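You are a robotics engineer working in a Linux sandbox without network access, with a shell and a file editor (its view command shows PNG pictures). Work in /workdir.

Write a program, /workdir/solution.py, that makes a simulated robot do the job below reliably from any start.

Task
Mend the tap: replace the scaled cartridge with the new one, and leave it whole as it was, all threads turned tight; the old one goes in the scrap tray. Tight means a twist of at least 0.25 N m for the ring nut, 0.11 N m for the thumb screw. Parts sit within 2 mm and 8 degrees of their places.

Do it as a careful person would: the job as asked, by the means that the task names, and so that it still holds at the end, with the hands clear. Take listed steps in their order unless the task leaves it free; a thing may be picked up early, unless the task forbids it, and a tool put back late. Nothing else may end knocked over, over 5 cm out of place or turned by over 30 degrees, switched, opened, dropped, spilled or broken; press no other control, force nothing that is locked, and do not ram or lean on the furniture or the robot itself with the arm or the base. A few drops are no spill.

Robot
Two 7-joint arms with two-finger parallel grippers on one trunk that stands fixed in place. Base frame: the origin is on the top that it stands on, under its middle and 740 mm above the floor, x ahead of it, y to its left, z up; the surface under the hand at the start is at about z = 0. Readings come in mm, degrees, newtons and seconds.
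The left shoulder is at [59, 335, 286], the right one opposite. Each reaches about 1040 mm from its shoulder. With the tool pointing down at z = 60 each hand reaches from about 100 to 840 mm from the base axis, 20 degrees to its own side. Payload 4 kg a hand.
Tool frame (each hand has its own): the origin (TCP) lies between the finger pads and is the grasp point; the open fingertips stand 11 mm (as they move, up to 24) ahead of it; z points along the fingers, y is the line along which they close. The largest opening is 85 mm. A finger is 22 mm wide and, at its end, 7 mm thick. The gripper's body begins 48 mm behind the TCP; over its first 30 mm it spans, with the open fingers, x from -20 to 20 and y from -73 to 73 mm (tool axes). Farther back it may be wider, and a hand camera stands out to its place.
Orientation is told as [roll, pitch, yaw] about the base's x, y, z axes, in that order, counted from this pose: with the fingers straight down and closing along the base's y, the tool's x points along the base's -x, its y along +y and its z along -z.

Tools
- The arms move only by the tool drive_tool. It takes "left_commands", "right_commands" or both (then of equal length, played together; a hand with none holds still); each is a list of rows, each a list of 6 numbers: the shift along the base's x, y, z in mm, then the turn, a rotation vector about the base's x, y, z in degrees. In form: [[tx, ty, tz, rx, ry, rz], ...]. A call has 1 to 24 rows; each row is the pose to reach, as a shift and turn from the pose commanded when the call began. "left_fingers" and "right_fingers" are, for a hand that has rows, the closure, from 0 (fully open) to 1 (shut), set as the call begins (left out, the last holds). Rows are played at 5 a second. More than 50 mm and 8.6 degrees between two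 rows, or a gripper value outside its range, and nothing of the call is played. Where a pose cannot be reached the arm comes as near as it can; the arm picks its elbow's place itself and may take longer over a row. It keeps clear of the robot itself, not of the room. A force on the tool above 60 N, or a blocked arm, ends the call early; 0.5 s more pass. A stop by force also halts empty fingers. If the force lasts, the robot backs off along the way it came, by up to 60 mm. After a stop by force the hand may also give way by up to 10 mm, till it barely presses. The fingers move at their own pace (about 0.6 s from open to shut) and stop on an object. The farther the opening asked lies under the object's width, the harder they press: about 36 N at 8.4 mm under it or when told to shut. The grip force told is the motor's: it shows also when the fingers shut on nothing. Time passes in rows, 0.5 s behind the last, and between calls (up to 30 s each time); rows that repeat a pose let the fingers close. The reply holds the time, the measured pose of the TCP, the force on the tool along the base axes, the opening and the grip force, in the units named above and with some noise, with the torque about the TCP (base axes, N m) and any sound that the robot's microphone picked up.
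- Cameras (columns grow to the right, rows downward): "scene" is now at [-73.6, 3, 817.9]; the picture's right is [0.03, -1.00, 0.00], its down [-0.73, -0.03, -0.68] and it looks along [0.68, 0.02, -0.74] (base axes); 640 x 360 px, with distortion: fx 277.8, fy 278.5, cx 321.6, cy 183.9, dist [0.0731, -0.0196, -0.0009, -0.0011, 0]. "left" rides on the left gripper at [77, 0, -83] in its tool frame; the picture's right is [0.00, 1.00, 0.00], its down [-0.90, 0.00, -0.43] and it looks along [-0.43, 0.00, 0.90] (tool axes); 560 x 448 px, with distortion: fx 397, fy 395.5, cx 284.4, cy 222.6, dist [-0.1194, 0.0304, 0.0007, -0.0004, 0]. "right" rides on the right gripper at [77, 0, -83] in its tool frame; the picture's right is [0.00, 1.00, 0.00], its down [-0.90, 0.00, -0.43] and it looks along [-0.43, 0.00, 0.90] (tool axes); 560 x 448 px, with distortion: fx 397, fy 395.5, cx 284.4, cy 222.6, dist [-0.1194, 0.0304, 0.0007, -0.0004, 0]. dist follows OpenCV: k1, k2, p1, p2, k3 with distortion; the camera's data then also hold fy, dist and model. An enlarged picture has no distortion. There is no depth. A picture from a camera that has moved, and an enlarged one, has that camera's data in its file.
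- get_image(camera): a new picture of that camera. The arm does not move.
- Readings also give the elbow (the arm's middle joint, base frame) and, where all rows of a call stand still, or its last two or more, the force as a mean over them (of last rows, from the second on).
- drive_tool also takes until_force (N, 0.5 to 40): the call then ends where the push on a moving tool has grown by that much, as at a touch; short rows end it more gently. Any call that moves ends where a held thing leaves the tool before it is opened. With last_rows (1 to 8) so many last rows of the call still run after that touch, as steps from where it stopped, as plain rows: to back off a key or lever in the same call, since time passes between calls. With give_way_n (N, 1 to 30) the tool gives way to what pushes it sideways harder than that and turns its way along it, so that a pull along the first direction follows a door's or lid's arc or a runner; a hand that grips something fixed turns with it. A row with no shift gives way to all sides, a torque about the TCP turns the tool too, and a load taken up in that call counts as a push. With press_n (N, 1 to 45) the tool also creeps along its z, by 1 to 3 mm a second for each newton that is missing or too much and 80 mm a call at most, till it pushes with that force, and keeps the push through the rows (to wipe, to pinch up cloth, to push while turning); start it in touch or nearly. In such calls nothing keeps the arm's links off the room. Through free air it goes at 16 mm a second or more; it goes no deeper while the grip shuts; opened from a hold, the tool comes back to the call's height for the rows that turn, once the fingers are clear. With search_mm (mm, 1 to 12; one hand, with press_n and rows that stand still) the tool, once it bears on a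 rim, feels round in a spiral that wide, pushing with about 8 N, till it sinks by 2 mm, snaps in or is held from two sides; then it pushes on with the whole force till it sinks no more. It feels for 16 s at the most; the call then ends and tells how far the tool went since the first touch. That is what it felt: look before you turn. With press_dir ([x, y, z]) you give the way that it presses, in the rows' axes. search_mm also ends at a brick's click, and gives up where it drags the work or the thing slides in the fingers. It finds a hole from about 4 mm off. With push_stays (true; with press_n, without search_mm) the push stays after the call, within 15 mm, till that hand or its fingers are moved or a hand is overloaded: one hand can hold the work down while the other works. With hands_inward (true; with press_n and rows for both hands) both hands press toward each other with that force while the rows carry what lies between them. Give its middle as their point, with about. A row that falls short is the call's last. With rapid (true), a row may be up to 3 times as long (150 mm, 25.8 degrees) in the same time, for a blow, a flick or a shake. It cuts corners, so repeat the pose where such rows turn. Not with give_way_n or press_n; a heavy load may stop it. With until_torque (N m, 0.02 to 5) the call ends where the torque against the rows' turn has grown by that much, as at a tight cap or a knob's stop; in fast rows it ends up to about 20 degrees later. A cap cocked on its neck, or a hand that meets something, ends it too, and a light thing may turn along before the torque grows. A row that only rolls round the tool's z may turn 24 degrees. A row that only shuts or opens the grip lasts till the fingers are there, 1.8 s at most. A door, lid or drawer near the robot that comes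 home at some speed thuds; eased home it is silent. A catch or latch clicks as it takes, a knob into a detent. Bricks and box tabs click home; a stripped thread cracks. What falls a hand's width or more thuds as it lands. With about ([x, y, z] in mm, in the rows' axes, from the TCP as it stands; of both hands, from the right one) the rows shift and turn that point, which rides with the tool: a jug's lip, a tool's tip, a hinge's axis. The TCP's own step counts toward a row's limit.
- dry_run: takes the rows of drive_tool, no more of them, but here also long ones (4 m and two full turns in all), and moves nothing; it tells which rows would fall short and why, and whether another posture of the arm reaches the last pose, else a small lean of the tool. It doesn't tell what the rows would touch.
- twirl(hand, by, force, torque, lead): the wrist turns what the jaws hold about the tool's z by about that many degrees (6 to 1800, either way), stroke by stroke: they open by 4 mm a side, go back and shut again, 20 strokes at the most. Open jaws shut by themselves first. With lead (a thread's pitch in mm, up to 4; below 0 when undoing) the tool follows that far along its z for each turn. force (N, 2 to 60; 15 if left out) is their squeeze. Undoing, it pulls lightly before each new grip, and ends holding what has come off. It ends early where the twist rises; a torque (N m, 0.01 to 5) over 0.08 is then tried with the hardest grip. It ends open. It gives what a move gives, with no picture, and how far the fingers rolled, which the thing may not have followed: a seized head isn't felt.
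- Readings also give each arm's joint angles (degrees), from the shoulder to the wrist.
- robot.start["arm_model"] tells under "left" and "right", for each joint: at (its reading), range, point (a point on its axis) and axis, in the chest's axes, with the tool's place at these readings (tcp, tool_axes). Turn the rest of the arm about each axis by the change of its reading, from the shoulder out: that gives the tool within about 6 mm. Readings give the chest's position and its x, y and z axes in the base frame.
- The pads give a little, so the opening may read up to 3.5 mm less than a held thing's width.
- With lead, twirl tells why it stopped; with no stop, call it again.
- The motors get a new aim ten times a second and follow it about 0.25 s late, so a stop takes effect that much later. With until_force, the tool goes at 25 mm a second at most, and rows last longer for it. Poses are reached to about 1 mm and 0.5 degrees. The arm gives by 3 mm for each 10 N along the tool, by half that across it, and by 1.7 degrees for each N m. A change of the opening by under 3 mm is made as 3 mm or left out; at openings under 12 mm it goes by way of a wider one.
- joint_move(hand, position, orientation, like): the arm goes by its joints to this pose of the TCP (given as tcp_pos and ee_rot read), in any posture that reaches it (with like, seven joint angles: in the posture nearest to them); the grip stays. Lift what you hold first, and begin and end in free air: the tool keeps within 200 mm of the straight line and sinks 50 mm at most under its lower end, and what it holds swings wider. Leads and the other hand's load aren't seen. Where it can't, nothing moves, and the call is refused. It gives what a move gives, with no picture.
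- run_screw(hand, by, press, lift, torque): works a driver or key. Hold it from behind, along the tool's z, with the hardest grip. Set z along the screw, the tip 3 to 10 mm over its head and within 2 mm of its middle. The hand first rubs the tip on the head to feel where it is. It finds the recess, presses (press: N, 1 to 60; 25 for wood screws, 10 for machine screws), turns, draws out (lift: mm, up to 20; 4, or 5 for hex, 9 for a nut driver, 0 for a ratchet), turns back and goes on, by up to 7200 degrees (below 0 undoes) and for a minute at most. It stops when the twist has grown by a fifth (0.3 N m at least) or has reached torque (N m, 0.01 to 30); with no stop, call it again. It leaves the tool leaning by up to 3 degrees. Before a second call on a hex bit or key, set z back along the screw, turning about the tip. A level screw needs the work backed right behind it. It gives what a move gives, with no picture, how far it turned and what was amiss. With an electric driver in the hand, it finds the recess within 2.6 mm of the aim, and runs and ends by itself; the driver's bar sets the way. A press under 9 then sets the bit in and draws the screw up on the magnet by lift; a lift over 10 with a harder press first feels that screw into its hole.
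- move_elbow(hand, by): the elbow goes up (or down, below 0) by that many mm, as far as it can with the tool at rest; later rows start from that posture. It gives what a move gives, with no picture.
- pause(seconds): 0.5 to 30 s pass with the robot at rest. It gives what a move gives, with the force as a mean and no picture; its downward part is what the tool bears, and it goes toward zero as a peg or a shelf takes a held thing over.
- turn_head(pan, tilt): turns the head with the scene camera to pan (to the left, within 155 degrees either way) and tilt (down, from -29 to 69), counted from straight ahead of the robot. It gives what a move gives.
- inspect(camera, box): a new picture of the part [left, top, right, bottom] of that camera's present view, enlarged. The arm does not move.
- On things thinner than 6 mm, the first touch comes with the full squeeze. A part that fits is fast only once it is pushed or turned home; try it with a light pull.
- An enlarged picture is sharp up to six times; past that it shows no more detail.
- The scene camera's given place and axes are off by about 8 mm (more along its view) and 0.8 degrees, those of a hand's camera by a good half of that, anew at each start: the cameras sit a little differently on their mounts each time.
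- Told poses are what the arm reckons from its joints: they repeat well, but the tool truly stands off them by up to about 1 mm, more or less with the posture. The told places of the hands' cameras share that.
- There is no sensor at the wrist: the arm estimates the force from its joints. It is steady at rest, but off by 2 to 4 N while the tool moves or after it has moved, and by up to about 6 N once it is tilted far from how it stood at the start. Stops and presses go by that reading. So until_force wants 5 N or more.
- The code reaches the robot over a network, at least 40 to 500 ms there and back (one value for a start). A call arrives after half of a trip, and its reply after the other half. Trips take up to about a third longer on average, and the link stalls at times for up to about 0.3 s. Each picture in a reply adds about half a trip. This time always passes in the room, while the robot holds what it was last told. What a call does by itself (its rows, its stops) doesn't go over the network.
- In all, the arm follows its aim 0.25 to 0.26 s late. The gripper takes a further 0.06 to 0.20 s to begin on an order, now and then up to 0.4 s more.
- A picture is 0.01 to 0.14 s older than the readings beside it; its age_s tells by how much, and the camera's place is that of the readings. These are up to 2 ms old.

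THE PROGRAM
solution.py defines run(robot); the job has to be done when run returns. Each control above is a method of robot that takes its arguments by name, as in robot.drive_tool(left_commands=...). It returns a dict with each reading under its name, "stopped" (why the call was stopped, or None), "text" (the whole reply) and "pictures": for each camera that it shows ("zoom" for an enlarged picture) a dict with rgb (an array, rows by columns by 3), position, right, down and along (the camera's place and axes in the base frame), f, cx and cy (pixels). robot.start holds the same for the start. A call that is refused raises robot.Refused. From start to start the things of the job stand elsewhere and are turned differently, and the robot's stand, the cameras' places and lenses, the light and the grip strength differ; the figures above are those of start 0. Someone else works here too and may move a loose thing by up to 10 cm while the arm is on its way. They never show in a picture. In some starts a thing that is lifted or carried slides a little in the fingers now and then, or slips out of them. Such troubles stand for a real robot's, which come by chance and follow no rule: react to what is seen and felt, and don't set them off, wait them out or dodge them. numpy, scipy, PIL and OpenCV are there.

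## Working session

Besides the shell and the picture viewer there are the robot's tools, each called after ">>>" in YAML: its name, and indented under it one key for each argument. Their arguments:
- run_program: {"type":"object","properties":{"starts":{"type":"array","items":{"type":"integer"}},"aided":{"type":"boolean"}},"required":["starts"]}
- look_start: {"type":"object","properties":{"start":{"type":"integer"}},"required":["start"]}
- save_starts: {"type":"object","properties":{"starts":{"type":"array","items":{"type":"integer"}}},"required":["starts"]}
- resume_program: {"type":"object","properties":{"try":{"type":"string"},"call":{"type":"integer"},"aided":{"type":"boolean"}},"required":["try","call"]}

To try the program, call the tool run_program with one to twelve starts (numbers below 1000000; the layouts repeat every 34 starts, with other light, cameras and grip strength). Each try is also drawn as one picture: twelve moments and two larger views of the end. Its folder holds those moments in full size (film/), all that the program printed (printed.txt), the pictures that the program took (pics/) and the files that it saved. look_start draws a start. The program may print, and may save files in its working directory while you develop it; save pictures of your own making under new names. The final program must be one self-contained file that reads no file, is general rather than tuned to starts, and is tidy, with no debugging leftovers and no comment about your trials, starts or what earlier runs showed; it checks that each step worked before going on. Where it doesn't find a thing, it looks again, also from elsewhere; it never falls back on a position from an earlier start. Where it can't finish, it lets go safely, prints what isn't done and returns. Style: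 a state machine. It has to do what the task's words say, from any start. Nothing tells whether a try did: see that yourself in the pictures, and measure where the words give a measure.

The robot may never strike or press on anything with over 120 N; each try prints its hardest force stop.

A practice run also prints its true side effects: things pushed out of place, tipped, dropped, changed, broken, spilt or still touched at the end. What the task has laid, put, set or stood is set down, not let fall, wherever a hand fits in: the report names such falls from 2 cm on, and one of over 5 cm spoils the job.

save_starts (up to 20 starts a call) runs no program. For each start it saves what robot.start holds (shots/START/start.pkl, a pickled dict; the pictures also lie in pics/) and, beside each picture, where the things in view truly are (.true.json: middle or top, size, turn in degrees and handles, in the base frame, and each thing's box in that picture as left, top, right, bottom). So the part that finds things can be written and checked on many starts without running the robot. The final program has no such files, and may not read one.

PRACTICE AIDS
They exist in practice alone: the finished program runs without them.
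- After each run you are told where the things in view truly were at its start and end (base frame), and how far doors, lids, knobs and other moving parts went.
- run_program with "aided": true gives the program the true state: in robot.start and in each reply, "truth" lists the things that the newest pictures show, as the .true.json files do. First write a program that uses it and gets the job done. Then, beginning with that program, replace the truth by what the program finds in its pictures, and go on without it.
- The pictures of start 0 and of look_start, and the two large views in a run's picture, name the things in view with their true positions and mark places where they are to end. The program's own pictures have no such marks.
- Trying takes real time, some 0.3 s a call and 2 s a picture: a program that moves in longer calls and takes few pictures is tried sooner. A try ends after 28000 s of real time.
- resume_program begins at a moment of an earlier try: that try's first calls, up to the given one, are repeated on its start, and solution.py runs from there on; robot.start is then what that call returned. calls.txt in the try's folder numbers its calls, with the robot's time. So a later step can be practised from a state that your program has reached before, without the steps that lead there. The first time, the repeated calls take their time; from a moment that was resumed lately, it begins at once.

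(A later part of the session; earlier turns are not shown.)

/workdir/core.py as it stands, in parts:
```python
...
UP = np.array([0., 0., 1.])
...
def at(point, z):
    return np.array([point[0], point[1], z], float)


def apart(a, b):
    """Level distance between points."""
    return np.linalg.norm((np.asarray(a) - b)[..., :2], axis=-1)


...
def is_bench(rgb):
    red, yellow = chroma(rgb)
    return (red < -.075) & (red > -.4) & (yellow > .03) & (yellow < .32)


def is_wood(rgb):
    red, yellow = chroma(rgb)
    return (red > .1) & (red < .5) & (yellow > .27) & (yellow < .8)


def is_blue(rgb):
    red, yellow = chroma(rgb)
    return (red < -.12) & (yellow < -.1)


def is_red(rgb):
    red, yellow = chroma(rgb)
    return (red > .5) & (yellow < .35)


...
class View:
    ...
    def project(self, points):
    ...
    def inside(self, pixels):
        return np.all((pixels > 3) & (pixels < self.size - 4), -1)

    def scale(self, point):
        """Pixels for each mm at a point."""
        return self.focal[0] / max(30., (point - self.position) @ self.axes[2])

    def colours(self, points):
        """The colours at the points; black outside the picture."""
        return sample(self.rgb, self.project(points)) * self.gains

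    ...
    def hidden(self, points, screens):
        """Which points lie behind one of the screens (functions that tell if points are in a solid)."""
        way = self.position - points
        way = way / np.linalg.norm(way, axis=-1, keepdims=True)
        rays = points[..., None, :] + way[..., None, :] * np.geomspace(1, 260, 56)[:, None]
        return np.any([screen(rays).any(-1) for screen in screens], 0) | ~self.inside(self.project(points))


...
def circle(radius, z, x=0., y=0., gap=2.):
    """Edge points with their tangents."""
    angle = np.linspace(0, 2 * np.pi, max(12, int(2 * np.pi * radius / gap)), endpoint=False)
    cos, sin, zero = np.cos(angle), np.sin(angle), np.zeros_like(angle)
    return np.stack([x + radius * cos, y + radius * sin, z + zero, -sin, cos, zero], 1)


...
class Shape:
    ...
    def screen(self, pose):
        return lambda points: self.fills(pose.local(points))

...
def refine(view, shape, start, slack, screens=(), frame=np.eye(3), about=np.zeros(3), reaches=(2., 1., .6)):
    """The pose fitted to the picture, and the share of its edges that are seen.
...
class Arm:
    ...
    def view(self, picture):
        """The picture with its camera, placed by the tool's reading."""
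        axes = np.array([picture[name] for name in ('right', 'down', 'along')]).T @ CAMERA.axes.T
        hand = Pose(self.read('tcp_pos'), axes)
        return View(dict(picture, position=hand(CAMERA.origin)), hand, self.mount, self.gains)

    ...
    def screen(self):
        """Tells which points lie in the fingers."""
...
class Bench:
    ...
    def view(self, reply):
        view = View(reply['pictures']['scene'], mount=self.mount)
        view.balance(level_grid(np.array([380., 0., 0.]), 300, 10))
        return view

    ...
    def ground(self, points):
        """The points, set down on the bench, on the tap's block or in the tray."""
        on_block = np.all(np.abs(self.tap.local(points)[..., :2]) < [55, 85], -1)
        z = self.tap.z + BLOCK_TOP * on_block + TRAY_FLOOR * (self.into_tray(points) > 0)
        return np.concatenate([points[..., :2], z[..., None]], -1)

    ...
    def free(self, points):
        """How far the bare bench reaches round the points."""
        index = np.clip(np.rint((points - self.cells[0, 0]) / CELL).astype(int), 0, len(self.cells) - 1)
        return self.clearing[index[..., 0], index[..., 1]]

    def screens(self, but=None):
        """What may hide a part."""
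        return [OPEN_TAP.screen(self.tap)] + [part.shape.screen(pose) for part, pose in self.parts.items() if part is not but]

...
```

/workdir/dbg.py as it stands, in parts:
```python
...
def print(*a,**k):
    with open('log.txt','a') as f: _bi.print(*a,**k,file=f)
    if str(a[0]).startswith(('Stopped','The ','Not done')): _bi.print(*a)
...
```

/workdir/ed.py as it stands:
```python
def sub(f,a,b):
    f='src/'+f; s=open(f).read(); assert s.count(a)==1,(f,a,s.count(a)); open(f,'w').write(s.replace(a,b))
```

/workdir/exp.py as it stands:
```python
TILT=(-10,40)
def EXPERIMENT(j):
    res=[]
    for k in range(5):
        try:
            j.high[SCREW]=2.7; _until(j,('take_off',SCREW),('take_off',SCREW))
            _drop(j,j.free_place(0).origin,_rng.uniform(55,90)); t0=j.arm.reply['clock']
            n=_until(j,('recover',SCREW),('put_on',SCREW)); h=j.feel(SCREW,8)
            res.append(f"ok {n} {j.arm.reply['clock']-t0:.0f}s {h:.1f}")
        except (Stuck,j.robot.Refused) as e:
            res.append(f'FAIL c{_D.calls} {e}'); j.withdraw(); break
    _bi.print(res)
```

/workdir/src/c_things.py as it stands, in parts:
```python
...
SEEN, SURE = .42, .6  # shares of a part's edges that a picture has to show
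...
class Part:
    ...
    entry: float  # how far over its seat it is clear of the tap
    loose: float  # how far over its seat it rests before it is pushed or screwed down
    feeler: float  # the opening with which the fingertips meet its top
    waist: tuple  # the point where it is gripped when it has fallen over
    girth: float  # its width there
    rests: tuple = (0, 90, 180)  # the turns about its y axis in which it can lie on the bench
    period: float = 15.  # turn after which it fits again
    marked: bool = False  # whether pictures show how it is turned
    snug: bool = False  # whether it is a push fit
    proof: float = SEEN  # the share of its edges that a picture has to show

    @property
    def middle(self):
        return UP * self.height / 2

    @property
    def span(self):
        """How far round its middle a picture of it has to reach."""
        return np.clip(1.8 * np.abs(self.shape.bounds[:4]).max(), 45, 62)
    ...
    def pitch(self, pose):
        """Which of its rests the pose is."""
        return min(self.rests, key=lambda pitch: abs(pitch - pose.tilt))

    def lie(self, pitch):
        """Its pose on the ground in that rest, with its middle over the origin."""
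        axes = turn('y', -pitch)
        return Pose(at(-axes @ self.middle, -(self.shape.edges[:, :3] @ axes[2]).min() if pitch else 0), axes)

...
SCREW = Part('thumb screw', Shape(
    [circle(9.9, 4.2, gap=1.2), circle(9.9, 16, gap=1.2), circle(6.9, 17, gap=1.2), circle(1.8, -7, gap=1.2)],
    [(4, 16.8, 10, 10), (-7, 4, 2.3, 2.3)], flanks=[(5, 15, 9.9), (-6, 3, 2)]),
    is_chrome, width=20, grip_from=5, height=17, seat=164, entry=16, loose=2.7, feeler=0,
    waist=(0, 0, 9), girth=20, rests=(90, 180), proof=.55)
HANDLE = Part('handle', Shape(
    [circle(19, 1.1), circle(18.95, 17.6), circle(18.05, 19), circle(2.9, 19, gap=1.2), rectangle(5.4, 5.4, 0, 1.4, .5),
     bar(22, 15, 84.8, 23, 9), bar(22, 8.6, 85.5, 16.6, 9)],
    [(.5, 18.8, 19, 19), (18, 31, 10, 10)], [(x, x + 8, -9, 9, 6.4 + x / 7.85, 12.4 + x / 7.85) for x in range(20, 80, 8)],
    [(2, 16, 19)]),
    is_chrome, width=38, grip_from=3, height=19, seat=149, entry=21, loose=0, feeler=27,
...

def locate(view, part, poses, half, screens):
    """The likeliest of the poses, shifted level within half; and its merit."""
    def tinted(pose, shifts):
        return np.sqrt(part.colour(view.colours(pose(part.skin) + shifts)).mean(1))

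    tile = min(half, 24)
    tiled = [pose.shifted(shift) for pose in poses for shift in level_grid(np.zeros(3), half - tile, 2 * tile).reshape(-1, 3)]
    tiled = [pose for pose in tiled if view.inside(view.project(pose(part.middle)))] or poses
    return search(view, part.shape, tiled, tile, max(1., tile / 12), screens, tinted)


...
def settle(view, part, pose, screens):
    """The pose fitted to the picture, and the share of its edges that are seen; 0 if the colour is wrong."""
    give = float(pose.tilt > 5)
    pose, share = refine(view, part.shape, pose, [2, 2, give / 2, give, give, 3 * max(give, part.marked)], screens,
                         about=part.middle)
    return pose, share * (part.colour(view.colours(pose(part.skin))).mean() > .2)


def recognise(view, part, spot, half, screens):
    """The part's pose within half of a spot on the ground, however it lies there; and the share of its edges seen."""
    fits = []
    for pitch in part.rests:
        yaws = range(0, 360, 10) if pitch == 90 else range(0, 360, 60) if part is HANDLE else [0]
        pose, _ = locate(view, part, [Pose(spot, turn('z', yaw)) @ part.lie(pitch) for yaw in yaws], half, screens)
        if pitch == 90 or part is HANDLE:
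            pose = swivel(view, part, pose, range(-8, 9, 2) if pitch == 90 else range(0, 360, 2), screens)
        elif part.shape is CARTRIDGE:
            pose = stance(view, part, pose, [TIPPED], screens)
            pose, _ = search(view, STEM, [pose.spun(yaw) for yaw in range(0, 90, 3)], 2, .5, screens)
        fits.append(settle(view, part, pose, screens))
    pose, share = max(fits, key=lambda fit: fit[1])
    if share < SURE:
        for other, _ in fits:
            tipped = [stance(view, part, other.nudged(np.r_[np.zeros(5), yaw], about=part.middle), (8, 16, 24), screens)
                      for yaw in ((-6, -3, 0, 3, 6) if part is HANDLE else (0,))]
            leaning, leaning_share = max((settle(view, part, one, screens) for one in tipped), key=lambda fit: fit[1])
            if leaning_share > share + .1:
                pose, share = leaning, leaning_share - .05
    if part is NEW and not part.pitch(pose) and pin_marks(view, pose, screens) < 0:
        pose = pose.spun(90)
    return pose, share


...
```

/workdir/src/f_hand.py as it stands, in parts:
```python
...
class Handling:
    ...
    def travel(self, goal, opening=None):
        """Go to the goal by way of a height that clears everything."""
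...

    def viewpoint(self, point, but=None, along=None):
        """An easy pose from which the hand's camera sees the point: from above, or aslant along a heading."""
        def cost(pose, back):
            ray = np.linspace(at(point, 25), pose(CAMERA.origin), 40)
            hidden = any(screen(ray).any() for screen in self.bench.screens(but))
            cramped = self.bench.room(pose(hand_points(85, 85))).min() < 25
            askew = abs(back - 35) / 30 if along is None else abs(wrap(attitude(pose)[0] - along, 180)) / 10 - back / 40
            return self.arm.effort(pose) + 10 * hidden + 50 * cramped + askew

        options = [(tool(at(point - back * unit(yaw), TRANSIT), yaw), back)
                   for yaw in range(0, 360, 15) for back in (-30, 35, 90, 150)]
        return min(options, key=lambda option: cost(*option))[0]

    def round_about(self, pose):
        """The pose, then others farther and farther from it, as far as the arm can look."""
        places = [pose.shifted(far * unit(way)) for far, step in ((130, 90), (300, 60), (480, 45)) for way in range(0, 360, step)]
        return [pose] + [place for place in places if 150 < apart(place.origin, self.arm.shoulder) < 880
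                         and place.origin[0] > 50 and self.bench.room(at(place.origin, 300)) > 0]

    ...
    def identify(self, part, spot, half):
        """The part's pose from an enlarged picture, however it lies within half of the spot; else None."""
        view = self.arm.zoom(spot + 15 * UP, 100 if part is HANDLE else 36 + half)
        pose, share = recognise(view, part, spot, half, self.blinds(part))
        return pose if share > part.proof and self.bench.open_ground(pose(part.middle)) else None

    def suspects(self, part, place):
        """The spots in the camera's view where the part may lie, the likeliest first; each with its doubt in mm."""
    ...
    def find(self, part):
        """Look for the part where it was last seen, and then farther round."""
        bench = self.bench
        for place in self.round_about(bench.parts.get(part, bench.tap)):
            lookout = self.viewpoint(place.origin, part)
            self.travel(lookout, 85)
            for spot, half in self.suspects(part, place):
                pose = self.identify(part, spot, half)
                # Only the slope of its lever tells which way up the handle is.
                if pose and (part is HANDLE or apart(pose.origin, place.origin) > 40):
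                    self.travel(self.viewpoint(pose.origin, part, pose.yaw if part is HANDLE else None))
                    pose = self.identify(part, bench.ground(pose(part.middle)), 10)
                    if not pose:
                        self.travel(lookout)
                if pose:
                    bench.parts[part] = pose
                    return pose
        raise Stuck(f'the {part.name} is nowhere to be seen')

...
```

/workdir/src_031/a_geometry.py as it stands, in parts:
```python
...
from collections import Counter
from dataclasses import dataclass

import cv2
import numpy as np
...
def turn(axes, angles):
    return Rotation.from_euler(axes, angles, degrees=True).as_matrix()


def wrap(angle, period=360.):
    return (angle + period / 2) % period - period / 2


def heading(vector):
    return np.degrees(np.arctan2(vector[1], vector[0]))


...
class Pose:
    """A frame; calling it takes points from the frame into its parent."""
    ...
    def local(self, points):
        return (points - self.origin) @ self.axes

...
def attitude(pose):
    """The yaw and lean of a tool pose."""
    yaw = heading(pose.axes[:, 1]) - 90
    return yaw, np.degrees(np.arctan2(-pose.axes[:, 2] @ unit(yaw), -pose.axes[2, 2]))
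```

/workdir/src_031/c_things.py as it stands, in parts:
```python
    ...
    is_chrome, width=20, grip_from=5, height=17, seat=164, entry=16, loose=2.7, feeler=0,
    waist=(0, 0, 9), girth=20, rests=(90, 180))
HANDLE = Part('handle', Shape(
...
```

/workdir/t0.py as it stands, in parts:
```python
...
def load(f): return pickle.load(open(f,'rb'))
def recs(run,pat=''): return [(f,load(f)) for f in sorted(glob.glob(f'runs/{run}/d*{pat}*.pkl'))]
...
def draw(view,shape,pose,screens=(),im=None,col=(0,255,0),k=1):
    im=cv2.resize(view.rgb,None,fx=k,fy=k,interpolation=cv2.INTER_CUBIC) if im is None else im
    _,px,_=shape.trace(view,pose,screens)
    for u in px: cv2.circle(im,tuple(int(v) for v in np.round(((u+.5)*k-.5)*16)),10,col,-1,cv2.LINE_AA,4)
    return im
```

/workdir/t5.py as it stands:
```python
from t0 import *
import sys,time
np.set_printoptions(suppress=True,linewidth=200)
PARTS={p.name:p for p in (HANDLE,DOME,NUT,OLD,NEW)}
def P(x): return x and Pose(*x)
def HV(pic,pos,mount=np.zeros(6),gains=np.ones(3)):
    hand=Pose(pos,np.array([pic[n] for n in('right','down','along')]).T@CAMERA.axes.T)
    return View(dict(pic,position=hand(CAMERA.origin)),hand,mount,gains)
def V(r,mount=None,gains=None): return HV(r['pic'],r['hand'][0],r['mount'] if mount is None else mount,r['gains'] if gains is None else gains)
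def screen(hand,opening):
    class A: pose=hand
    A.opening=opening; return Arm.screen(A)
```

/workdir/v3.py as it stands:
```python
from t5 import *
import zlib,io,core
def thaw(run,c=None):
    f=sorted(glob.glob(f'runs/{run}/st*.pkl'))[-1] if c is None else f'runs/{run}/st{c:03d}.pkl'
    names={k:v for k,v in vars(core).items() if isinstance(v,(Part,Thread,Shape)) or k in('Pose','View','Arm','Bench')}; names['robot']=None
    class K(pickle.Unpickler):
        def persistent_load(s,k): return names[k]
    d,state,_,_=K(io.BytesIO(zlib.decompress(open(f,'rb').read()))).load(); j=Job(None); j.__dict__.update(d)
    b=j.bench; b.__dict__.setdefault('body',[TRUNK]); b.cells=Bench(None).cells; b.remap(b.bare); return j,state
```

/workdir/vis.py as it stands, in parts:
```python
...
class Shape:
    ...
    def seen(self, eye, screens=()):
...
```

```bash
cd /workdir && cat dbg.py inj.py build.sh lg.sh; ./lg.sh 038_start8 | head -60
```

```text
# ---- development logging
import pickle as _pk, time as _tm
import builtins as _bi
def print(*a,**k):
    with open('log.txt','a') as f: _bi.print(*a,**k,file=f)
    if str(a[0]).startswith(('Stopped','The ','Not done')): _bi.print(*a)
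class _D: detours=[]; calls=0; n=0; state=''; job=None; truth={}
def _r(v,k=1): return np.round(np.array(v,float),k).tolist()
def _p(p): return f'{_r(p.origin)} y{p.yaw:.1f} t{p.tilt:.1f}' if p else None
_NAMES={'handle':'mixer handle'}
def _tr(name):
    t=_D.truth.get(_NAMES.get(name,name))
    if not t: return None
    c=np.array(t['centre'],float)
    if name in('handle','mixer handle') and t['tilt']<90: c=c-33.5*unit(t['yaw']-90)
    return f"{_r(c)} y{t['yaw']} t{t['tilt']}"
class _Spy:
    def __init__(s,robot): s._r=robot
    def __getattr__(s,k):
        a=getattr(s._r,k)
        if k in('start','Refused') or not callable(a): return a
        def f(**kw):
            o=a(**kw); j=_D.job; arm=j.arm; _D.calls+=1
            if 'truth' in o: _D.truth={t['name']:t for t in o['truth']}
            if o.get('pictures'):
                _D.truth={t['name']:t for t in o.get('truth',[])}; _D.n+=1
                if arm and DUMP:
                    pic=list(o['pictures'].values())[0]; pp=lambda p:p and (p.origin,p.axes)
                    _pk.dump(dict(pic=pic,cam=kw.get('camera'),kind=k,truth=_D.truth,hand=pp(arm.pose),width=arm.opening,mount=arm.mount.copy(),gains=arm.gains,tap=pp(j.bench.tap),state=_D.state,held=pp(j.held),part=j.part and j.part.name,parts={p.name:pp(q) for p,q in j.bench.parts.items() if p}),open(f'd{_D.n:03d}.pkl','wb'))
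            t=o.get('text',''); st=o.get('stopped') or ''
            if arm and k!='move_elbow' and f'{arm.side}_tcp_pos' in o and (st or 'heard' in t or 'out of reach' in t or 'press_n' in kw or VERBOSE):
                g=lambda n:o[f'{arm.side}_{n}']
                print(f"      [{o['clock']:.0f}] {k[:5]} {kw.get('press_n','')} p{g('tcp_pos')} r{g('ee_rot')} F{g('wrist_force')} w{g('grip_width')}",st.replace('the force on the tool ','')[:60],('heard'+t.split('heard')[1][:14]) if 'heard' in t else '','OUT OF REACH' if 'out of reach' in t else '')
            if WATCH and 'truth' in o: print('          ',*(f"{n}:{_tr(n)}" for n in WATCH))
            return o
        return f
def _wrap(cls,name,after):
    old=getattr(cls,name)
    def new(s,*a,**k):
        o=old(s,*a,**k); after(s,o,*a,**k); return o
    setattr(cls,name,new)
_adv=Job.advance
def _advance(s,state):
    _D.state=label(state); a=s.arm
    if a and DUMP: open(f'st{_D.calls:03d}.pkl','wb').write(_freeze(s,state))
    print(f"== {_D.state} c{_D.calls}", f"t{a.reply['clock']:.0f} j{_r(a.read('joint angles'),0)}" if a else '')
    step=s.step; o=_adv(s,state)
    if s.step!=step+1: _D.detours.append(f'{_D.state}>{o[0]}')
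    return o
Job.advance=_advance
_last={}
_ref=refine
def refine(*a,**k):
    o=_ref(*a,**k); _last.setdefault('s',[]).append(round(float(o[1]),2)); return o
_pm=pin_marks
def pin_marks(*a):
    o=_pm(*a); print('    marks',round(float(o),2)); return o
_lo=locate
def locate(view,part,guess,half,screens):
    o=_lo(view,part,guess,half,screens)
    if half>60: print('    locate',part.name,_p(o[0]),round(o[1],2))
    return o
def _sh(): return _last.pop('s',None)
_wrap(Handling,'sight',lambda s,o,part,*a,**k:print('    sight',_p(o),_sh(),'true',_tr(part.name)))
_wrap(Handling,'identify',lambda s,o,part,spot,half:print('    identify',_r(spot,0),_p(o),_sh(),'true',_tr(part.name)))
_wrap(Bench,'strays',lambda s,o,*a:print('    strays',[_r(x,0) for x in o]))
_wrap(Handling,'measure',lambda s,o:print('    held',_r(s.held.origin,2),_r(Rotation.from_matrix(s.held.axes).as_euler('zyx',degrees=True)),'=>',_p(s.arm.pose@s.held),_sh(),'true',_tr(s.part.name)))
_wrap(Handling,'close_on',lambda s,o,*a:print('    close',o,s.arm.opening,s.arm.read('grasp_force'),_r(attitude(s.arm.pose)),o and (_r(s.held.origin,2),_r(Rotation.from_matrix(s.held.axes).as_euler('zyx',degrees=True)))))
_wrap(Handling,'feel',lambda s,o,*a:print('    feel',a[0].name,a[1:],round(o,2)))
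_wrap(Job,'calibrate',lambda s,o:print('    cal',_p(s.bench.tap),_r(s.arm.mount,2),_sh(),'gains',_r(s.arm.gains,2),'tray',_p(s.bench.tray),'new',_p(s.bench.parts.get(NEW))))
_wrap(Job,'find_stem',lambda s,o:print('    stem',_p(s.stem),_sh(),'true',_tr('new cartridge')))
_wrap(Bench,'find_tray',lambda s,o,*a:print('    tray',o,_p(s.tray),'true',_D.truth.get('scrap',{}).get('top')))
_wrap(Bench,'still_bare',lambda s,o,*a:o or print('    NOT BARE',_r(a[1])))
_wrap(Bench,'in_tray',lambda s,o,*a:print('    in tray',o,_tr('scaled cartridge')))
_wrap(Arm,'untangle',lambda s,o:print('    UNTANGLE',_r(s.read('joint angles'),0)))
_wrap(Arm,'roll',lambda s,o,*a,**k:_D.state=='tighten the thumb screw' and _D.truth.get('mixer handle') and print('     h',_D.truth['mixer handle']['yaw'],_D.truth['mixer handle']['tilt'],end=''))
import io as _io, zlib as _zl, base64 as _b64
def _named(): return {k:v for k,v in globals().items() if isinstance(v,(Part,Thread,Shape)) or k in('Pose','View','Arm','Bench')}
def _freeze(job,state):
    ids={id(v):k for k,v in _named().items()}; ids[id(job.robot)]='robot'
    class K(_pk.Pickler):
        def persistent_id(s,o): return ids.get(id(o))
        def reducer_override(s,o):
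            if type(o) in(Pose,View,Arm,Bench):
                d=dict(o.__dict__)
                if type(o) is View: d.update(slopes={},rgb=None,picture={k:v for k,v in o.picture.items() if k!='rgb'})
                if type(o) is Arm: d['reply']=None
                if type(o) is Bench: d['cells']=d['clearing']=None
                return (object.__new__,(type(o),),d)
            return NotImplemented
    f=_io.BytesIO(); K(f).dump((dict(job.__dict__),state,_D.calls,_D.n)); return _zl.compress(f.getvalue())
def _thaw(job,data):
    names=dict(_named(),robot=job.robot)
    class K(_pk.Unpickler):
        def persistent_load(s,k): return names[k]
    d,state,_D.calls,_D.n=K(_io.BytesIO(_zl.decompress(data))).load(); job.__dict__.update(d)
    b=job.bench; b.__dict__.setdefault('body',[TRUNK,(0,410,-job.arm.sign*335-110,-job.arm.sign*335+110,300,900)]); b.cells=Bench(None).cells; b.remap(b.bare); job.arm.reply=job.robot.start
    return state
VERBOSE=False; WATCH=(); DUMP=True; RESUME=None; EXPERIMENT=None
def run(robot):
    _D.job=j=Job(_Spy(robot))
    if RESUME:
        first=[_thaw(j,_b64.b64decode(RESUME))]; adv=Job.advance
        if f'{j.arm.side}_tcp_pos' not in j.arm.reply: j.arm.reply=j.robot.pause(seconds=.5)
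        Job.advance=lambda s,state:adv(s,first.pop() if first else state)
    EXPERIMENT(j) if EXPERIMENT else j.run()
    _bi.print('detours:',_D.detours)
    if 'truth' in robot.start:
        j.robot.pause(seconds=1); j.arm.look(); t=dict(_D.truth); j.bench.look(); _D.truth={**t,**_D.truth}
        print('END',{k:_tr(k) for k,v in _D.truth.items() if 'centre' in v and 'yaw' in v and 'tilt' in v and 'leaf' not in k})
# ---- practice only: let parts fall on purpose, to exercise the recovery
import os as _os
_rng=np.random.default_rng(int.from_bytes(_os.urandom(4),'little'))
class _I: left=3; when=None; z=0; p=.35; only=None
def _picked(s,o,part,*a):
    _I.when=None
    if o and _I.left and a[-1]==part.width and (not _I.only or part.name in _I.only) and _rng.random()<_I.p: _I.when=int(_rng.integers(1,5)); _I.z=s.arm.pose.z
_wrap(Handling,'close_on',_picked)
_drv=Arm.drive
def _drive(s,poses,opening=None,**k):
    if s.holding and _I.when and not k and len(poses)>2 and opening is None:
        _I.when-=1
        if not _I.when:
            _I.left-=1; _drv(s,list(poses[:int(_rng.integers(len(poses)//3+1,len(poses)))]))
            print('    INJECT',_D.job.part.name,_p(s.pose@_D.job.held))
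            s.holding=False; _drv(s,[s.aim]*4,85); s.holding=True
            raise Dropped
    return _drv(s,poses,opening,**k)
Arm.drive=_drive
#!/bin/bash
# build.sh [extra files...] : concatenates src into solution.py
cd /workdir
python3 - "$@" <<'PY'
import sys,glob
parts=[open(f).read().rstrip('\n') for f in sorted(glob.glob('src/[a-z]_*.py'))]
open('core.py','w').write('\n\n\n'.join(parts)+'\n')
extra=[open(f).read().rstrip('\n') for f in sys.argv[1:] if f!='-n']
if '-n' not in sys.argv: open('solution.py','w').write('\n\n\n'.join(parts+extra)+'\n')
PY
#!/bin/bash
# lg.sh RUN [from] [to]
sed -e 's/stopped in row \([0-9]*\) ([a-z]* hand): /#\1 /' -e 's/changed by as much as was as[ked]*/touch/' -e 's/ drive / /' -e 's/, /,/g' -e 's/  */ /g' $(ls runs/$1/log.txt runs/$1/printed.txt 2>/dev/null | head -1) | awk -v a="${2:-}" -v b="${3:-}" 'BEGIN{on=(a=="")} {if(a!="" && $0 ~ a) on=1; if(on && b!="" && $0 ~ b) exit; if(on) print}' | cut -c1-190
== take off the thumb screw c344 t822
 close True 20.1 33.7 [-150.0,-0.2] ([-0.29,0.0,28.6],[-120.0,-0.2,180.0])
 INJECT thumb screw [601.5,-170.1,62.3] y-131.5 t37.8
== recover the thumb screw c354 t843
== fetch the thumb screw c355 t844
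 locate thumb screw [466.0,-122.5,0.6] y0.0 t0.0 0.23
 strays [[426.0,-52.0,1.0],[494.0,-368.0,1.0],[470.0,-118.0,1.0],[491.0,50.0,1.0],[489.0,-484.0,1.0],[534.0,29.0,37.0]]
 identify [470.0,-118.0,1.0] None [0.53,0.27,0.53,0.35] true [462.0,-121.0,10.0] y67.0 t90
 identify [534.0,29.0,37.0] None [0.01,0.13,0.0,0.17] true [462.0,-121.0,10.0] y67.0 t90
 identify [426.0,-52.0,1.0] None [0.22,0.26,0.21,0.26] true [462.0,-121.0,10.0] y67.0 t90
 identify [494.0,-368.0,1.0] [497.1,-388.4,10.5] y-40.4 t90.4 [0.56,0.25,0.57,0.26] true [462.0,-121.0,10.0] y67.0 t90
 identify [504.0,-394.0,1.0] None [0.0,0.0,0.01,0.01] true [462.0,-121.0,10.0] y67.0 t90
 identify [466.0,-123.0,1.0] [456.9,-119.5,10.3] y157.0 t89.7 [0.56,0.3,0.58,0.39] true [462.0,-121.0,10.0] y67.0 t90
 identify [465.0,-123.0,1.0] None [0.5,0.29,0.5,0.34] true [462.0,-121.0,10.0] y67.0 t90
 locate thumb screw [744.0,-284.5,0.6] y0.0 t0.0 0.19
 strays [[434.0,51.0,1.0],[470.0,-118.0,1.0],[492.0,-484.0,1.0],[559.0,-381.0,1.0]]
 identify [470.0,-118.0,1.0] None [0.2,0.29,0.28,0.33] true [462.0,-121.0,10.0] y67.0 t90
 identify [559.0,-381.0,1.0] None [0.22,0.2,0.33,0.26] true [462.0,-121.0,10.0] y67.0 t90
 identify [434.0,51.0,1.0] None [0.21,0.09,0.21,0.17] true [462.0,-121.0,10.0] y67.0 t90
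 identify [492.0,-484.0,1.0] None [0.21,0.14,0.28,0.14] true [462.0,-121.0,10.0] y67.0 t90
 identify [744.0,-285.0,1.0] None [0.02,0.02,0.02,0.03] true [462.0,-121.0,10.0] y67.0 t90
 locate thumb screw [580.0,-108.5,0.6] y0.0 t0.0 0.42
 strays [[458.0,154.0,1.0],[469.0,-119.0,1.0],[507.0,-107.0,1.0],[515.0,-40.0,1.0]]
 identify [580.0,-109.0,1.0] None [0.03,0.16,0.02,0.33] true [462.0,-121.0,10.0] y67.0 t90
 identify [515.0,-40.0,1.0] None [0.32,0.1,0.29,0.13] true [462.0,-121.0,10.0] y67.0 t90
 identify [507.0,-107.0,1.0] None [0.23,0.15,0.39,0.24] true [462.0,-121.0,10.0] y67.0 t90
 identify [469.0,-119.0,1.0] None [0.54,0.23,0.55,0.33] true [462.0,-121.0,10.0] y67.0 t90
 identify [458.0,154.0,1.0] None [0.16,0.16,0.2,0.19] true [462.0,-121.0,10.0] y67.0 t90
 locate thumb screw [466.0,-122.5,0.6] y0.0 t0.0 0.28
 strays [[300.0,-402.0,1.0],[374.0,-376.0,1.0],[471.0,-119.0,1.0]]
 identify [471.0,-119.0,1.0] None [0.46,0.3,0.46,0.37] true [462.0,-121.0,10.0] y67.0 t90
 identify [374.0,-376.0,1.0] [367.2,-391.2,10.3] y-40.8 t90.1 [0.58,0.18,0.58,0.18] true [462.0,-121.0,10.0] y67.0 t90
 identify [374.0,-397.0,1.0] None [0.01,0.0,0.01,0.0] true [462.0,-121.0,10.0] y67.0 t90
 identify [300.0,-402.0,1.0] None [0.23,0.13,0.27,0.15] true [462.0,-121.0,10.0] y67.0 t90
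 identify [466.0,-123.0,1.0] None [0.52,0.36,0.51,0.42] true [462.0,-121.0,10.0] y67.0 t90
 locate thumb screw [482.0,-436.5,0.6] y0.0 t0.0 0.18
 strays [[489.0,-491.0,1.0]]
 identify [489.0,-491.0,1.0] None [0.33,0.18,0.49,0.21] true [462.0,-121.0,10.0] y67.0 t90
 identify [482.0,-437.0,1.0] None [0.21,0.22,0.28,0.26] true [462.0,-121.0,10.0] y67.0 t90
 locate thumb screw [1038.0,-312.5,0.6] y0.0 t0.0 0.24
 strays [[897.0,-48.0,1.0],[896.0,1.0,5.0],[955.0,-296.0,1.0]]
 identify [897.0,-48.0,1.0] None [0.19,0.16,0.26,0.23] true [462.0,-121.0,10.0] y67.0 t90
 identify [955.0,-296.0,1.0] None [0.35,0.2,0.39,0.19] true [462.0,-121.0,10.0] y67.0 t90
 identify [896.0,1.0,5.0] None [0.21,0.14,0.2,0.18] true [462.0,-121.0,10.0] y67.0 t90
 identify [1038.0,-313.0,1.0] None [0.21,0.35,0.34,0.34] true [462.0,-121.0,10.0] y67.0 t90
 [959] p[618.0,20.3,235.4] r[-0.2,0.0,17.0] F[-0.6,-1.4,1.6] w84.8 OUT OF REACH
 [960] p[615.0,20.3,246.6] r[-0.1,0.0,17.5] F[0.7,-0.3,0.1] w84.8 OUT OF REACH
 UNTANGLE [27.0,50.0,-27.0,25.0,21.0,107.0,159.0]
 locate thumb screw [636.0,107.3,0.6] y0.0 t0.0 0.19
 strays [[670.0,-73.0,1.0],[707.0,146.0,1.0],[730.0,224.0,1.0],[765.0,234.0,1.0],[922.0,11.0,5.0]]
 identify [707.0,146.0,1.0] None [0.17,0.13,0.15,0.21] true [462.0,-121.0,10.0] y67.0 t90
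 identify [730.0,224.0,1.0] None [0.39,0.23,0.39,0.22] true [462.0,-121.0,10.0] y67.0 t90
 identify [765.0,234.0,1.0] None [0.19,0.15,0.2,0.16] true [462.0,-121.0,10.0] y67.0 t90
 identify [670.0,-73.0,1.0] None [0.31,0.1,0.59,0.18] true [462.0,-121.0,10.0] y67.0 t90
 identify [636.0,107.0,1.0] None [0.36,0.13,0.37,0.16] true [462.0,-121.0,10.0] y67.0 t90
 locate thumb screw [528.0,201.3,0.6] y0.0 t0.0 0.22
 strays [[245.0,100.0,1.0],[460.0,155.0,1.0],[548.0,38.0,37.0],[651.0,41.0,37.0]]
 identify [460.0,155.0,1.0] None [0.28,0.11,0.28,0.2] true [462.0,-121.0,10.0] y67.0 t90
 identify [548.0,38.0,37.0] None [0.2,0.13,0.27,0.17] true [462.0,-121.0,10.0] y67.0 t90
 identify [651.0,41.0,37.0] None [0.0,0.07,0.0,0.11] true [462.0,-121.0,10.0] y67.0 t90
```

```bash
cd /workdir && ./build.sh -n && cat > w1.py <<'E'
from v3 import *
ims=[]
true=np.array([462.,-121.,10.])
for f,r in recs('038_start8'):
    if r['kind']!='inspect': continue
    v=V(r)
    p=v.project(true)
    if v.inside(p) and np.linalg.norm(p-v.size/2)<120:
        s=v.scale(true); h=int(30*s); x,y=map(int,p)
        c=cv2.getRectSubPix(v.rgb,(2*h,2*h),(float(p[0]),float(p[1])))
        c=cv2.resize(c,(300,300),interpolation=cv2.INTER_CUBIC); cv2.putText(c,f[-8:-4]+f' {s:.1f}',(3,15),0,.5,(255,0,0),1)
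        ims.append(c)
print(len(ims))
while len(ims)%4: ims.append(ims[0]*0)
im=np.vstack([np.hstack(ims[i:i+4]) for i in range(0,len(ims),4)][:2])
cv2.imwrite('v.png',im[...,::-1])
E
python3 w1.py
```

```text
8
```

View /workdir/v.png

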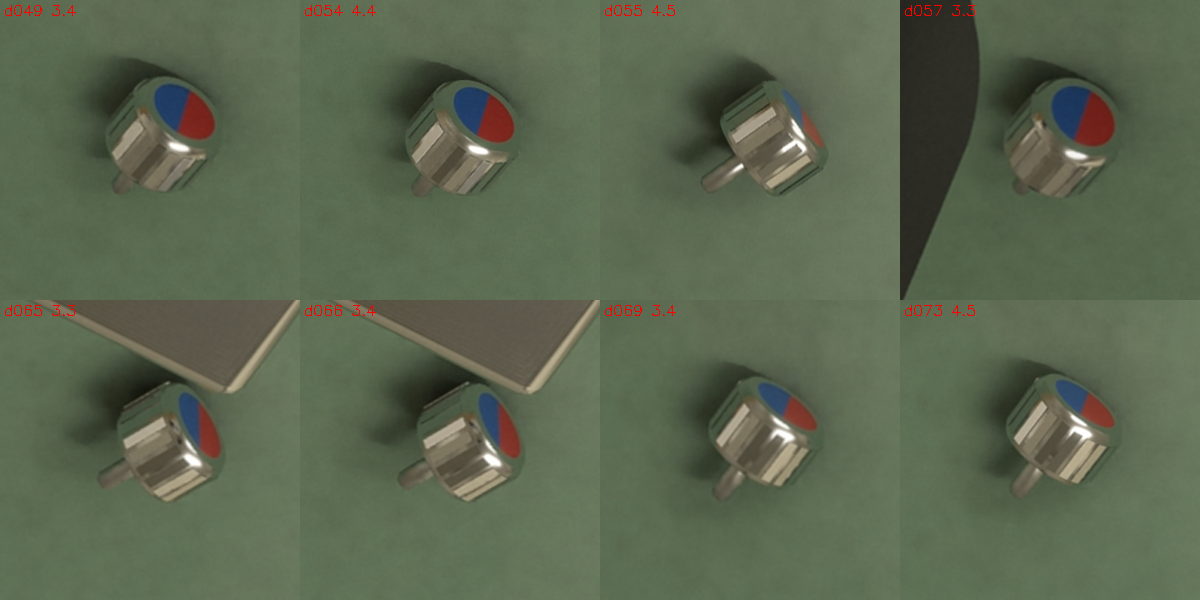

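```bash
cd /workdir && cat > w2.py <<'E'
from v3 import *
from multiprocessing import Pool
j,_=thaw('031_start8',344); b=j.bench
true=np.array([462.,-121.,10.])
def one(f):
    r=load(f)
    if r['kind']!='inspect' or r['part']: return
    v=V(r); ray=v.axes.T@np.r_[(v.size/2-v.middle)/v.focal,1]
    spot=b.ground(v.position+ray*(15-v.position[2])/ray[2])
    if apart(spot,true)<45: spot=at(true+[5,3,0],spot[2])
    scr=[screen(P(r['hand']),r['width']),*b.screens(SCREW)]
    pose,share=recognise(v,SCREW,spot,24,scr)
    m=pose(SCREW.middle)
    ring=b.ground(m+circle(22,0)[:,:3]); seen=~v.hidden(ring+UP,[SCREW.shape.screen(pose),*scr]); c=v.colours(ring)
    rg=(is_bench(c)|is_wood(c))[seen].mean() if seen.any() else 0
    cap=pose(circle(4,17,gap=1)[:,:3]); c=v.colours(cap); facing=(v.position-m)@pose.axes[:,2]/np.linalg.norm(v.position-m)
    return f"{f[-8:-4]} {'TRUE ' if apart(m,true)<5 else '     '} {np.round(m)} t{pose.tilt:.0f} sh{share:.2f} free{b.free(m):.0f} ring{rg:.2f} face{facing:.2f} r{is_red(c).mean():.2f} b{is_blue(c).mean():.2f}" if share>.36 or apart(m,true)<20 else None
if __name__=='__main__':
    with Pool(8) as p:
        for o in p.map(one,sorted(glob.glob('runs/038_start8/d*.pkl'))):
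            if o: print(o)
E
nproc; time python3 w2.py
```

```text
2
d049 TRUE  [ 465. -123.   10.] t90 sh0.53 free34 ring1.00 face0.59 r0.52 b0.48
d052       [ 499. -399.   10.] t90 sh0.65 free32 ring0.48 face-0.01 r0.00 b0.00
d054 TRUE  [ 465. -123.   10.] t90 sh0.56 free34 ring1.00 face0.59 r0.52 b0.48
d055 TRUE  [ 461. -119.   11.] t91 sh0.26 free34 ring1.00 face-0.29 r0.00 b0.00
d057 TRUE  [ 466. -123.   11.] t155 sh0.30 free31 ring0.90 face-0.94 r0.28 b0.28
d058       [ 566. -420.   10.] t90 sh0.63 free12 ring0.23 face-0.01 r0.00 b0.00
d059       [465. -38.  11.] t90 sh0.59 free50 ring0.52 face-0.02 r0.00 b0.00
d063       [ 578. -110.   11.] t157 sh0.36 free75 ring0.97 face-0.94 r0.00 b0.00
d065       [ 467. -125.   10.] t90 sh0.33 free31 ring0.66 face0.62 r0.00 b0.16
d066       [ 468. -124.   10.] t89 sh0.38 free31 ring0.64 face-0.35 r0.00 b0.00
d069 TRUE  [ 465. -123.   11.] t90 sh0.47 free34 ring1.00 face0.34 r0.48 b0.48
d070       [ 374. -403.   10.] t90 sh0.62 free28 ring0.53 face-0.01 r0.00 b0.00
d073       [ 468. -123.    9.] t179 sh0.36 free31 ring0.99 face-0.94 r0.20 b0.20
d075       [ 456. -488.   11.] t90 sh0.50 free0 ring0.00 face-0.01 r0.00 b0.00
d084       [718. 236.  10.] t90 sh0.37 free0 ring0.35 face-0.01 r0.00 b0.00
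d086       [ 651. -104.   12.] t110 sh0.52 free80 ring0.24 face-0.03 r0.00 b0.00
d087       [640. 135.  11.] t92 sh0.37 free4 ring0.84 face0.02 r0.00 b0.00
d092       [210. 119.  11.] t90 sh0.46 free14 ring0.59 face-0.01 r0.00 b0.00
d094       [541. 213.  10.] t91 sh0.52 free0 ring0.25 face0.00 r0.00 b0.00
d096       [ 261. -420.   10.] t90 sh0.65 free12 ring0.26 face-0.01 r0.00 b0.00
d099       [ 377. -449.   10.] t89 sh0.38 free0 ring0.25 face-0.01 r0.00 b0.00
d102       [ 830. -492.   11.] t90 sh0.45 free0 ring0.00 face0.03 r0.00 b0.00
d104       [483. 323.  10.] t90 sh0.58 free0 ring0.00 face0.02 r0.00 b0.00
d105       [780. 229.  10.] t90 sh0.57 free22 ring0.52 face-0.02 r0.00 b0.00
d111       [430. 177.  11.] t85 sh0.54 free0 ring0.42 face0.01 r0.00 b0.00
d117       [ 678. -727.   10.] t92 sh0.50 free0 ring0.00 face0.02 r0.00 b0.00
real	0m52.132s
user	1m41.464s
sys	0m0.899s
```

```bash
cd /workdir && cat > w3.py <<'E'
from v3 import *
j,_=thaw('031_start8',344); b=j.bench
true=np.array([462.,-121.,10.])
r=load('runs/038_start8/d054.pkl'); v=V(r)
pose,sh=recognise(v,SCREW,at(true,.6),24,[])
print(pose.origin,pose.yaw,pose.tilt,pose.axes[:,2],sh)
ims=[]
for n in (54,55,65,73):
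    r=load(f'runs/038_start8/d{n:03d}.pkl'); v=V(r); k=4
    q,s=refine(v,SCREW.shape,pose,[2,2,.5,1,1,3],about=SCREW.middle); print(n,q.origin,q.axes[:,2],s)
    im=draw(v,SCREW.shape,q,k=k); p=v.project(true)*k; h=int(22*v.scale(true)*k)
    ims.append(cv2.resize(cv2.getRectSubPix(im,(2*h,2*h),(float(p[0]),float(p[1]))),(400,400),interpolation=cv2.INTER_AREA))
cv2.imwrite('v.png',np.hstack(ims)[...,::-1])
E
python3 w3.py
```

```text
[ 456.86522788 -119.46338986   10.27147507] 156.84705633814946 89.64711892710142 [ 0.92027045 -0.39123441  0.0061589 ] 0.5557896012486485
54 [ 456.76034085 -119.46491942   10.12847602] [ 0.92051147 -0.390654    0.00693519] 0.5560705287446945
55 [ 457.22875498 -120.1102249    10.32689137] [ 0.9254098  -0.37864358  0.01567644] 0.5290380366050381
65 [ 456.84734648 -119.47221095   10.16587375] [ 0.91535148 -0.40264192 -0.00333817] 0.5141034900544135
73 [ 457.67164578 -119.21758039   10.51837153] [ 0.92138659 -0.38863745 -0.00277047] 0.5219701826131601
```

View /workdir/v.png

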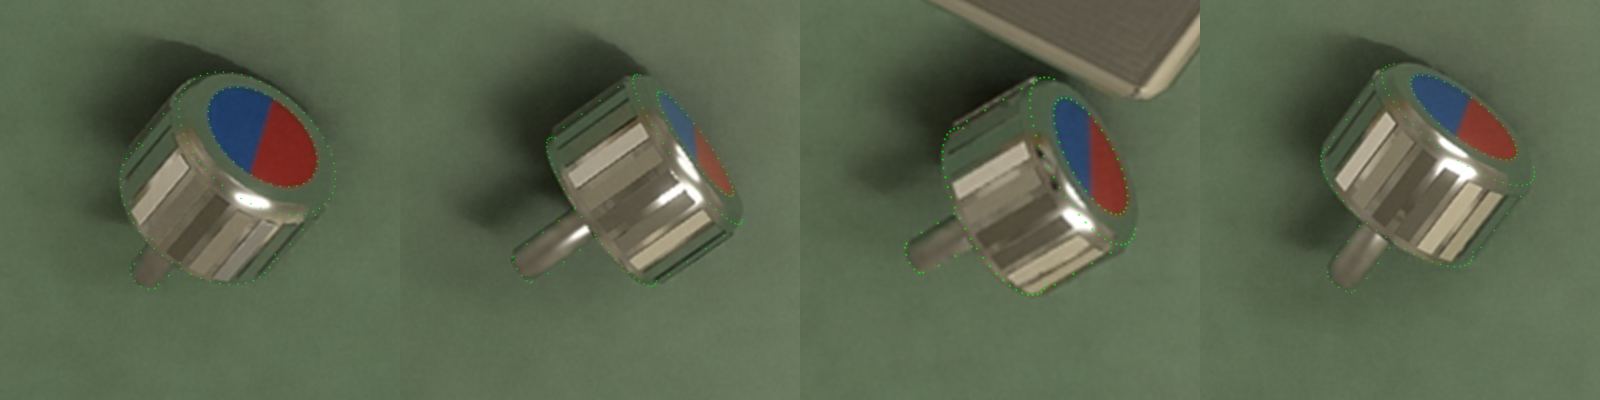

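```bash
cd /workdir && cat > e1.py <<'E'
from ed import sub
sub('c_things.py','''    snug: bool = False  # whether it is a push fit
    proof: float = SEEN  # the share of its edges that a picture has to show
''','''    snug: bool = False  # whether it is a push fit
''')
sub('c_things.py',", rests=(90, 180), proof=.55)",", rests=(90, 180))")
sub('c_things.py','''def locate(view, part, poses, half, screens):
    """The likeliest of the poses, shifted level within half; and its merit."""
    def tinted(pose, shifts):
        return np.sqrt(part.colour(view.colours(pose(part.skin) + shifts)).mean(1))

    tile''','''def faces(view, pose):
    """Whether a part's top is turned to the camera."""
    eye = pose.local(view.position)
    return eye[2] > np.linalg.norm(eye) / 4


def tint(view, part, pose, shifts=0.):
    """How far the picture shows the part's colour at the pose; the screw is best told by its red and blue cap."""
    if part is SCREW and faces(view, pose):
        cap = view.colours(pose(circle(4, part.height)[:, :3]) + shifts)
        return 2 * np.minimum(is_red(cap).mean(-1), is_blue(cap).mean(-1))
    return part.colour(view.colours(pose(part.skin) + shifts)).mean(-1)


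def telling_yaws(part, pose):
    """The yaws of the tool at which its camera tells which way up a part lies: along the lever, or onto the cap."""
    if part is HANDLE:
        return pose.yaw, pose.yaw + 180
    return (heading(-pose.axes[:, 2]),) if part is SCREW and part.pitch(pose) == 90 else ()


def locate(view, part, poses, half, screens):
    """The likeliest of the poses, shifted level within half; and its merit."""
    def tinted(pose, shifts):
        return np.sqrt(tint(view, part, pose, shifts))

    tile''')
sub('c_things.py','''share * (part.colour(view.colours(pose(part.skin))).mean() > .2)''','''share * (tint(view, part, pose) > .2)''')
sub('c_things.py','''        pose, _ = locate(view, part, [Pose(spot, turn('z', yaw)) @ part.lie(pitch) for yaw in yaws], half, screens)
''','''        poses = [Pose(spot, turn('z', yaw)) @ part.lie(pitch) for yaw in yaws]
        poses = [pose for pose in poses if (part, pitch) != (SCREW, 90) or faces(view, pose)]
        if not poses:
            continue
        pose, _ = locate(view, part, poses, half, screens)
''')
sub('f_hand.py','''    def viewpoint(self, point, but=None, along=None):
        """An easy pose from which the hand's camera sees the point: from above, or aslant along a heading."""''','''    def viewpoint(self, point, but=None, yaws=()):
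        """An easy pose from which the hand's camera sees the point: from above, or aslant at one of the yaws."""''')
sub('f_hand.py','''            askew = abs(back - 35) / 30 if along is None else abs(wrap(attitude(pose)[0] - along, 180)) / 10 - back / 40
''','''            askew = min((abs(wrap(attitude(pose)[0] - yaw)) / 10 - back / 40 for yaw in yaws), default=abs(back - 35) / 30)
''')
sub('f_hand.py',"share > part.proof and","share > SEEN and")
sub('f_hand.py','''        for place in self.round_about(bench.parts.get(part, bench.tap)):
            lookout = self.viewpoint(place.origin, part)
            self.travel(lookout, 85)
            for spot, half in self.suspects(part, place):
                pose = self.identify(part, spot, half)
                # Only the slope of its lever tells which way up the handle is.
                if pose and (part is HANDLE or apart(pose.origin, place.origin) > 40):
                    self.travel(self.viewpoint(pose.origin, part, pose.yaw if part is HANDLE else None))
''','''        sides = [(0,), (120,), (240,)] if part is SCREW else [()]
        for place, yaws in product(self.round_about(bench.parts.get(part, bench.tap)), sides):
            lookout = self.viewpoint(place.origin, part, yaws)
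            self.travel(lookout, 85)
            for spot, half in self.suspects(part, place):
                pose = self.identify(part, spot, half)
                if pose and (telling_yaws(part, pose) or apart(pose.origin, place.origin) > 40):
                    self.travel(self.viewpoint(pose.origin, part, telling_yaws(part, pose)))
''')
sub('a_geometry.py','''from dataclasses import dataclass
''','''from dataclasses import dataclass
from itertools import product
''')
E
python3 e1.py && ./build.sh -n && sed -i 's/Pool(8)/Pool(2)/' w2.py && time python3 w2.py
```

```text
d049 TRUE  [ 465. -123.   10.] t90 sh0.53 free34 ring1.00 face0.59 r0.52 b0.48
d054 TRUE  [ 465. -123.   10.] t90 sh0.56 free34 ring1.00 face0.59 r0.52 b0.48
d055       [ 469. -117.   10.] t163 sh0.27 free26 ring0.99 face-0.96 r0.00 b0.00
d057 TRUE  [ 465. -123.   10.] t90 sh0.55 free34 ring0.86 face0.67 r0.52 b0.48
d063       [ 578. -110.   11.] t157 sh0.36 free75 ring0.97 face-0.94 r0.00 b0.00
d065 TRUE  [ 465. -123.   10.] t90 sh0.52 free34 ring0.71 face0.38 r0.48 b0.44
d066 TRUE  [ 465. -123.   10.] t90 sh0.54 free34 ring0.70 face0.38 r0.48 b0.44
d069 TRUE  [ 465. -123.   11.] t90 sh0.47 free34 ring1.00 face0.34 r0.48 b0.48
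d073 TRUE  [ 466. -122.   11.] t90 sh0.53 free34 ring1.00 face0.34 r0.48 b0.48
d086       [ 651. -111.   13.] t112 sh0.58 free88 ring0.34 face-0.01 r0.00 b0.00
d087       [606.  93.  12.] t106 sh0.37 free0 ring0.80 face-0.05 r0.00 b0.00
d104       [487. 313.  11.] t154 sh0.56 free0 ring0.00 face-0.99 r0.00 b0.00
real	0m43.505s
user	1m21.743s
sys	0m0.308s
```

```bash
cd /workdir && python3 - <<'E'
from ed import sub
sub('c_things.py',"    if share < SURE:\n","    if share < SURE and part is not SCREW:\n")
E
python3 mkres.py 031_start8 344 && ./build.sh dbg.py res.py drops.py exp.py
```

```text
(no output)
```

>>> resume_program:
  try: "031_start8"
  call: 344
  aided: true

```text
start 8: the program ran to its end; ended at 1643 s after 454 calls; force stops 0; side effects: none; picture: runs/039_start8/film.png
truly, at the start (base frame, mm): new cartridge middle [492.0, -90.0, 36.0], turned -67.0 degrees; mixer handle middle [600.0, -3.0, 162.0], turned 0.0 degrees; dome cover middle [600.0, 30.0, 131.0], turned 0.0 degrees; thumb screw middle [600.0, 30.0, 169.0], turned 0.0 degrees; scrap top [890.0, 0.0, 4.0], turned 0.0 degrees; cartridge holder middle [385.0, 0.0, 9.0], turned 0.0 degrees; tap leaflet middle [565.0, 298.0, 133.0], turned 12.0 degrees
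truly, at the end (base frame, mm): mixer handle middle [601.0, -3.0, 160.0], turned 0.0 degrees; dome cover middle [600.0, 30.0, 131.0], turned 13.0 degrees; thumb screw middle [562.0, -283.0, 10.0], turned 168.0 degrees; scaled cartridge middle [891.0, 11.0, 39.0], turned -15.0 degrees; scrap top [890.0, 0.0, 4.0], turned 0.0 degrees; cartridge holder middle [385.0, 0.0, 9.0], turned 0.0 degrees; tap leaflet middle [565.0, 298.0, 133.0], turned 12.0 degrees
['ok 5 108s 2.5', 'ok 5 103s 2.4', 'FAIL c793 tries fetch the thumb screw']
detours: []
```

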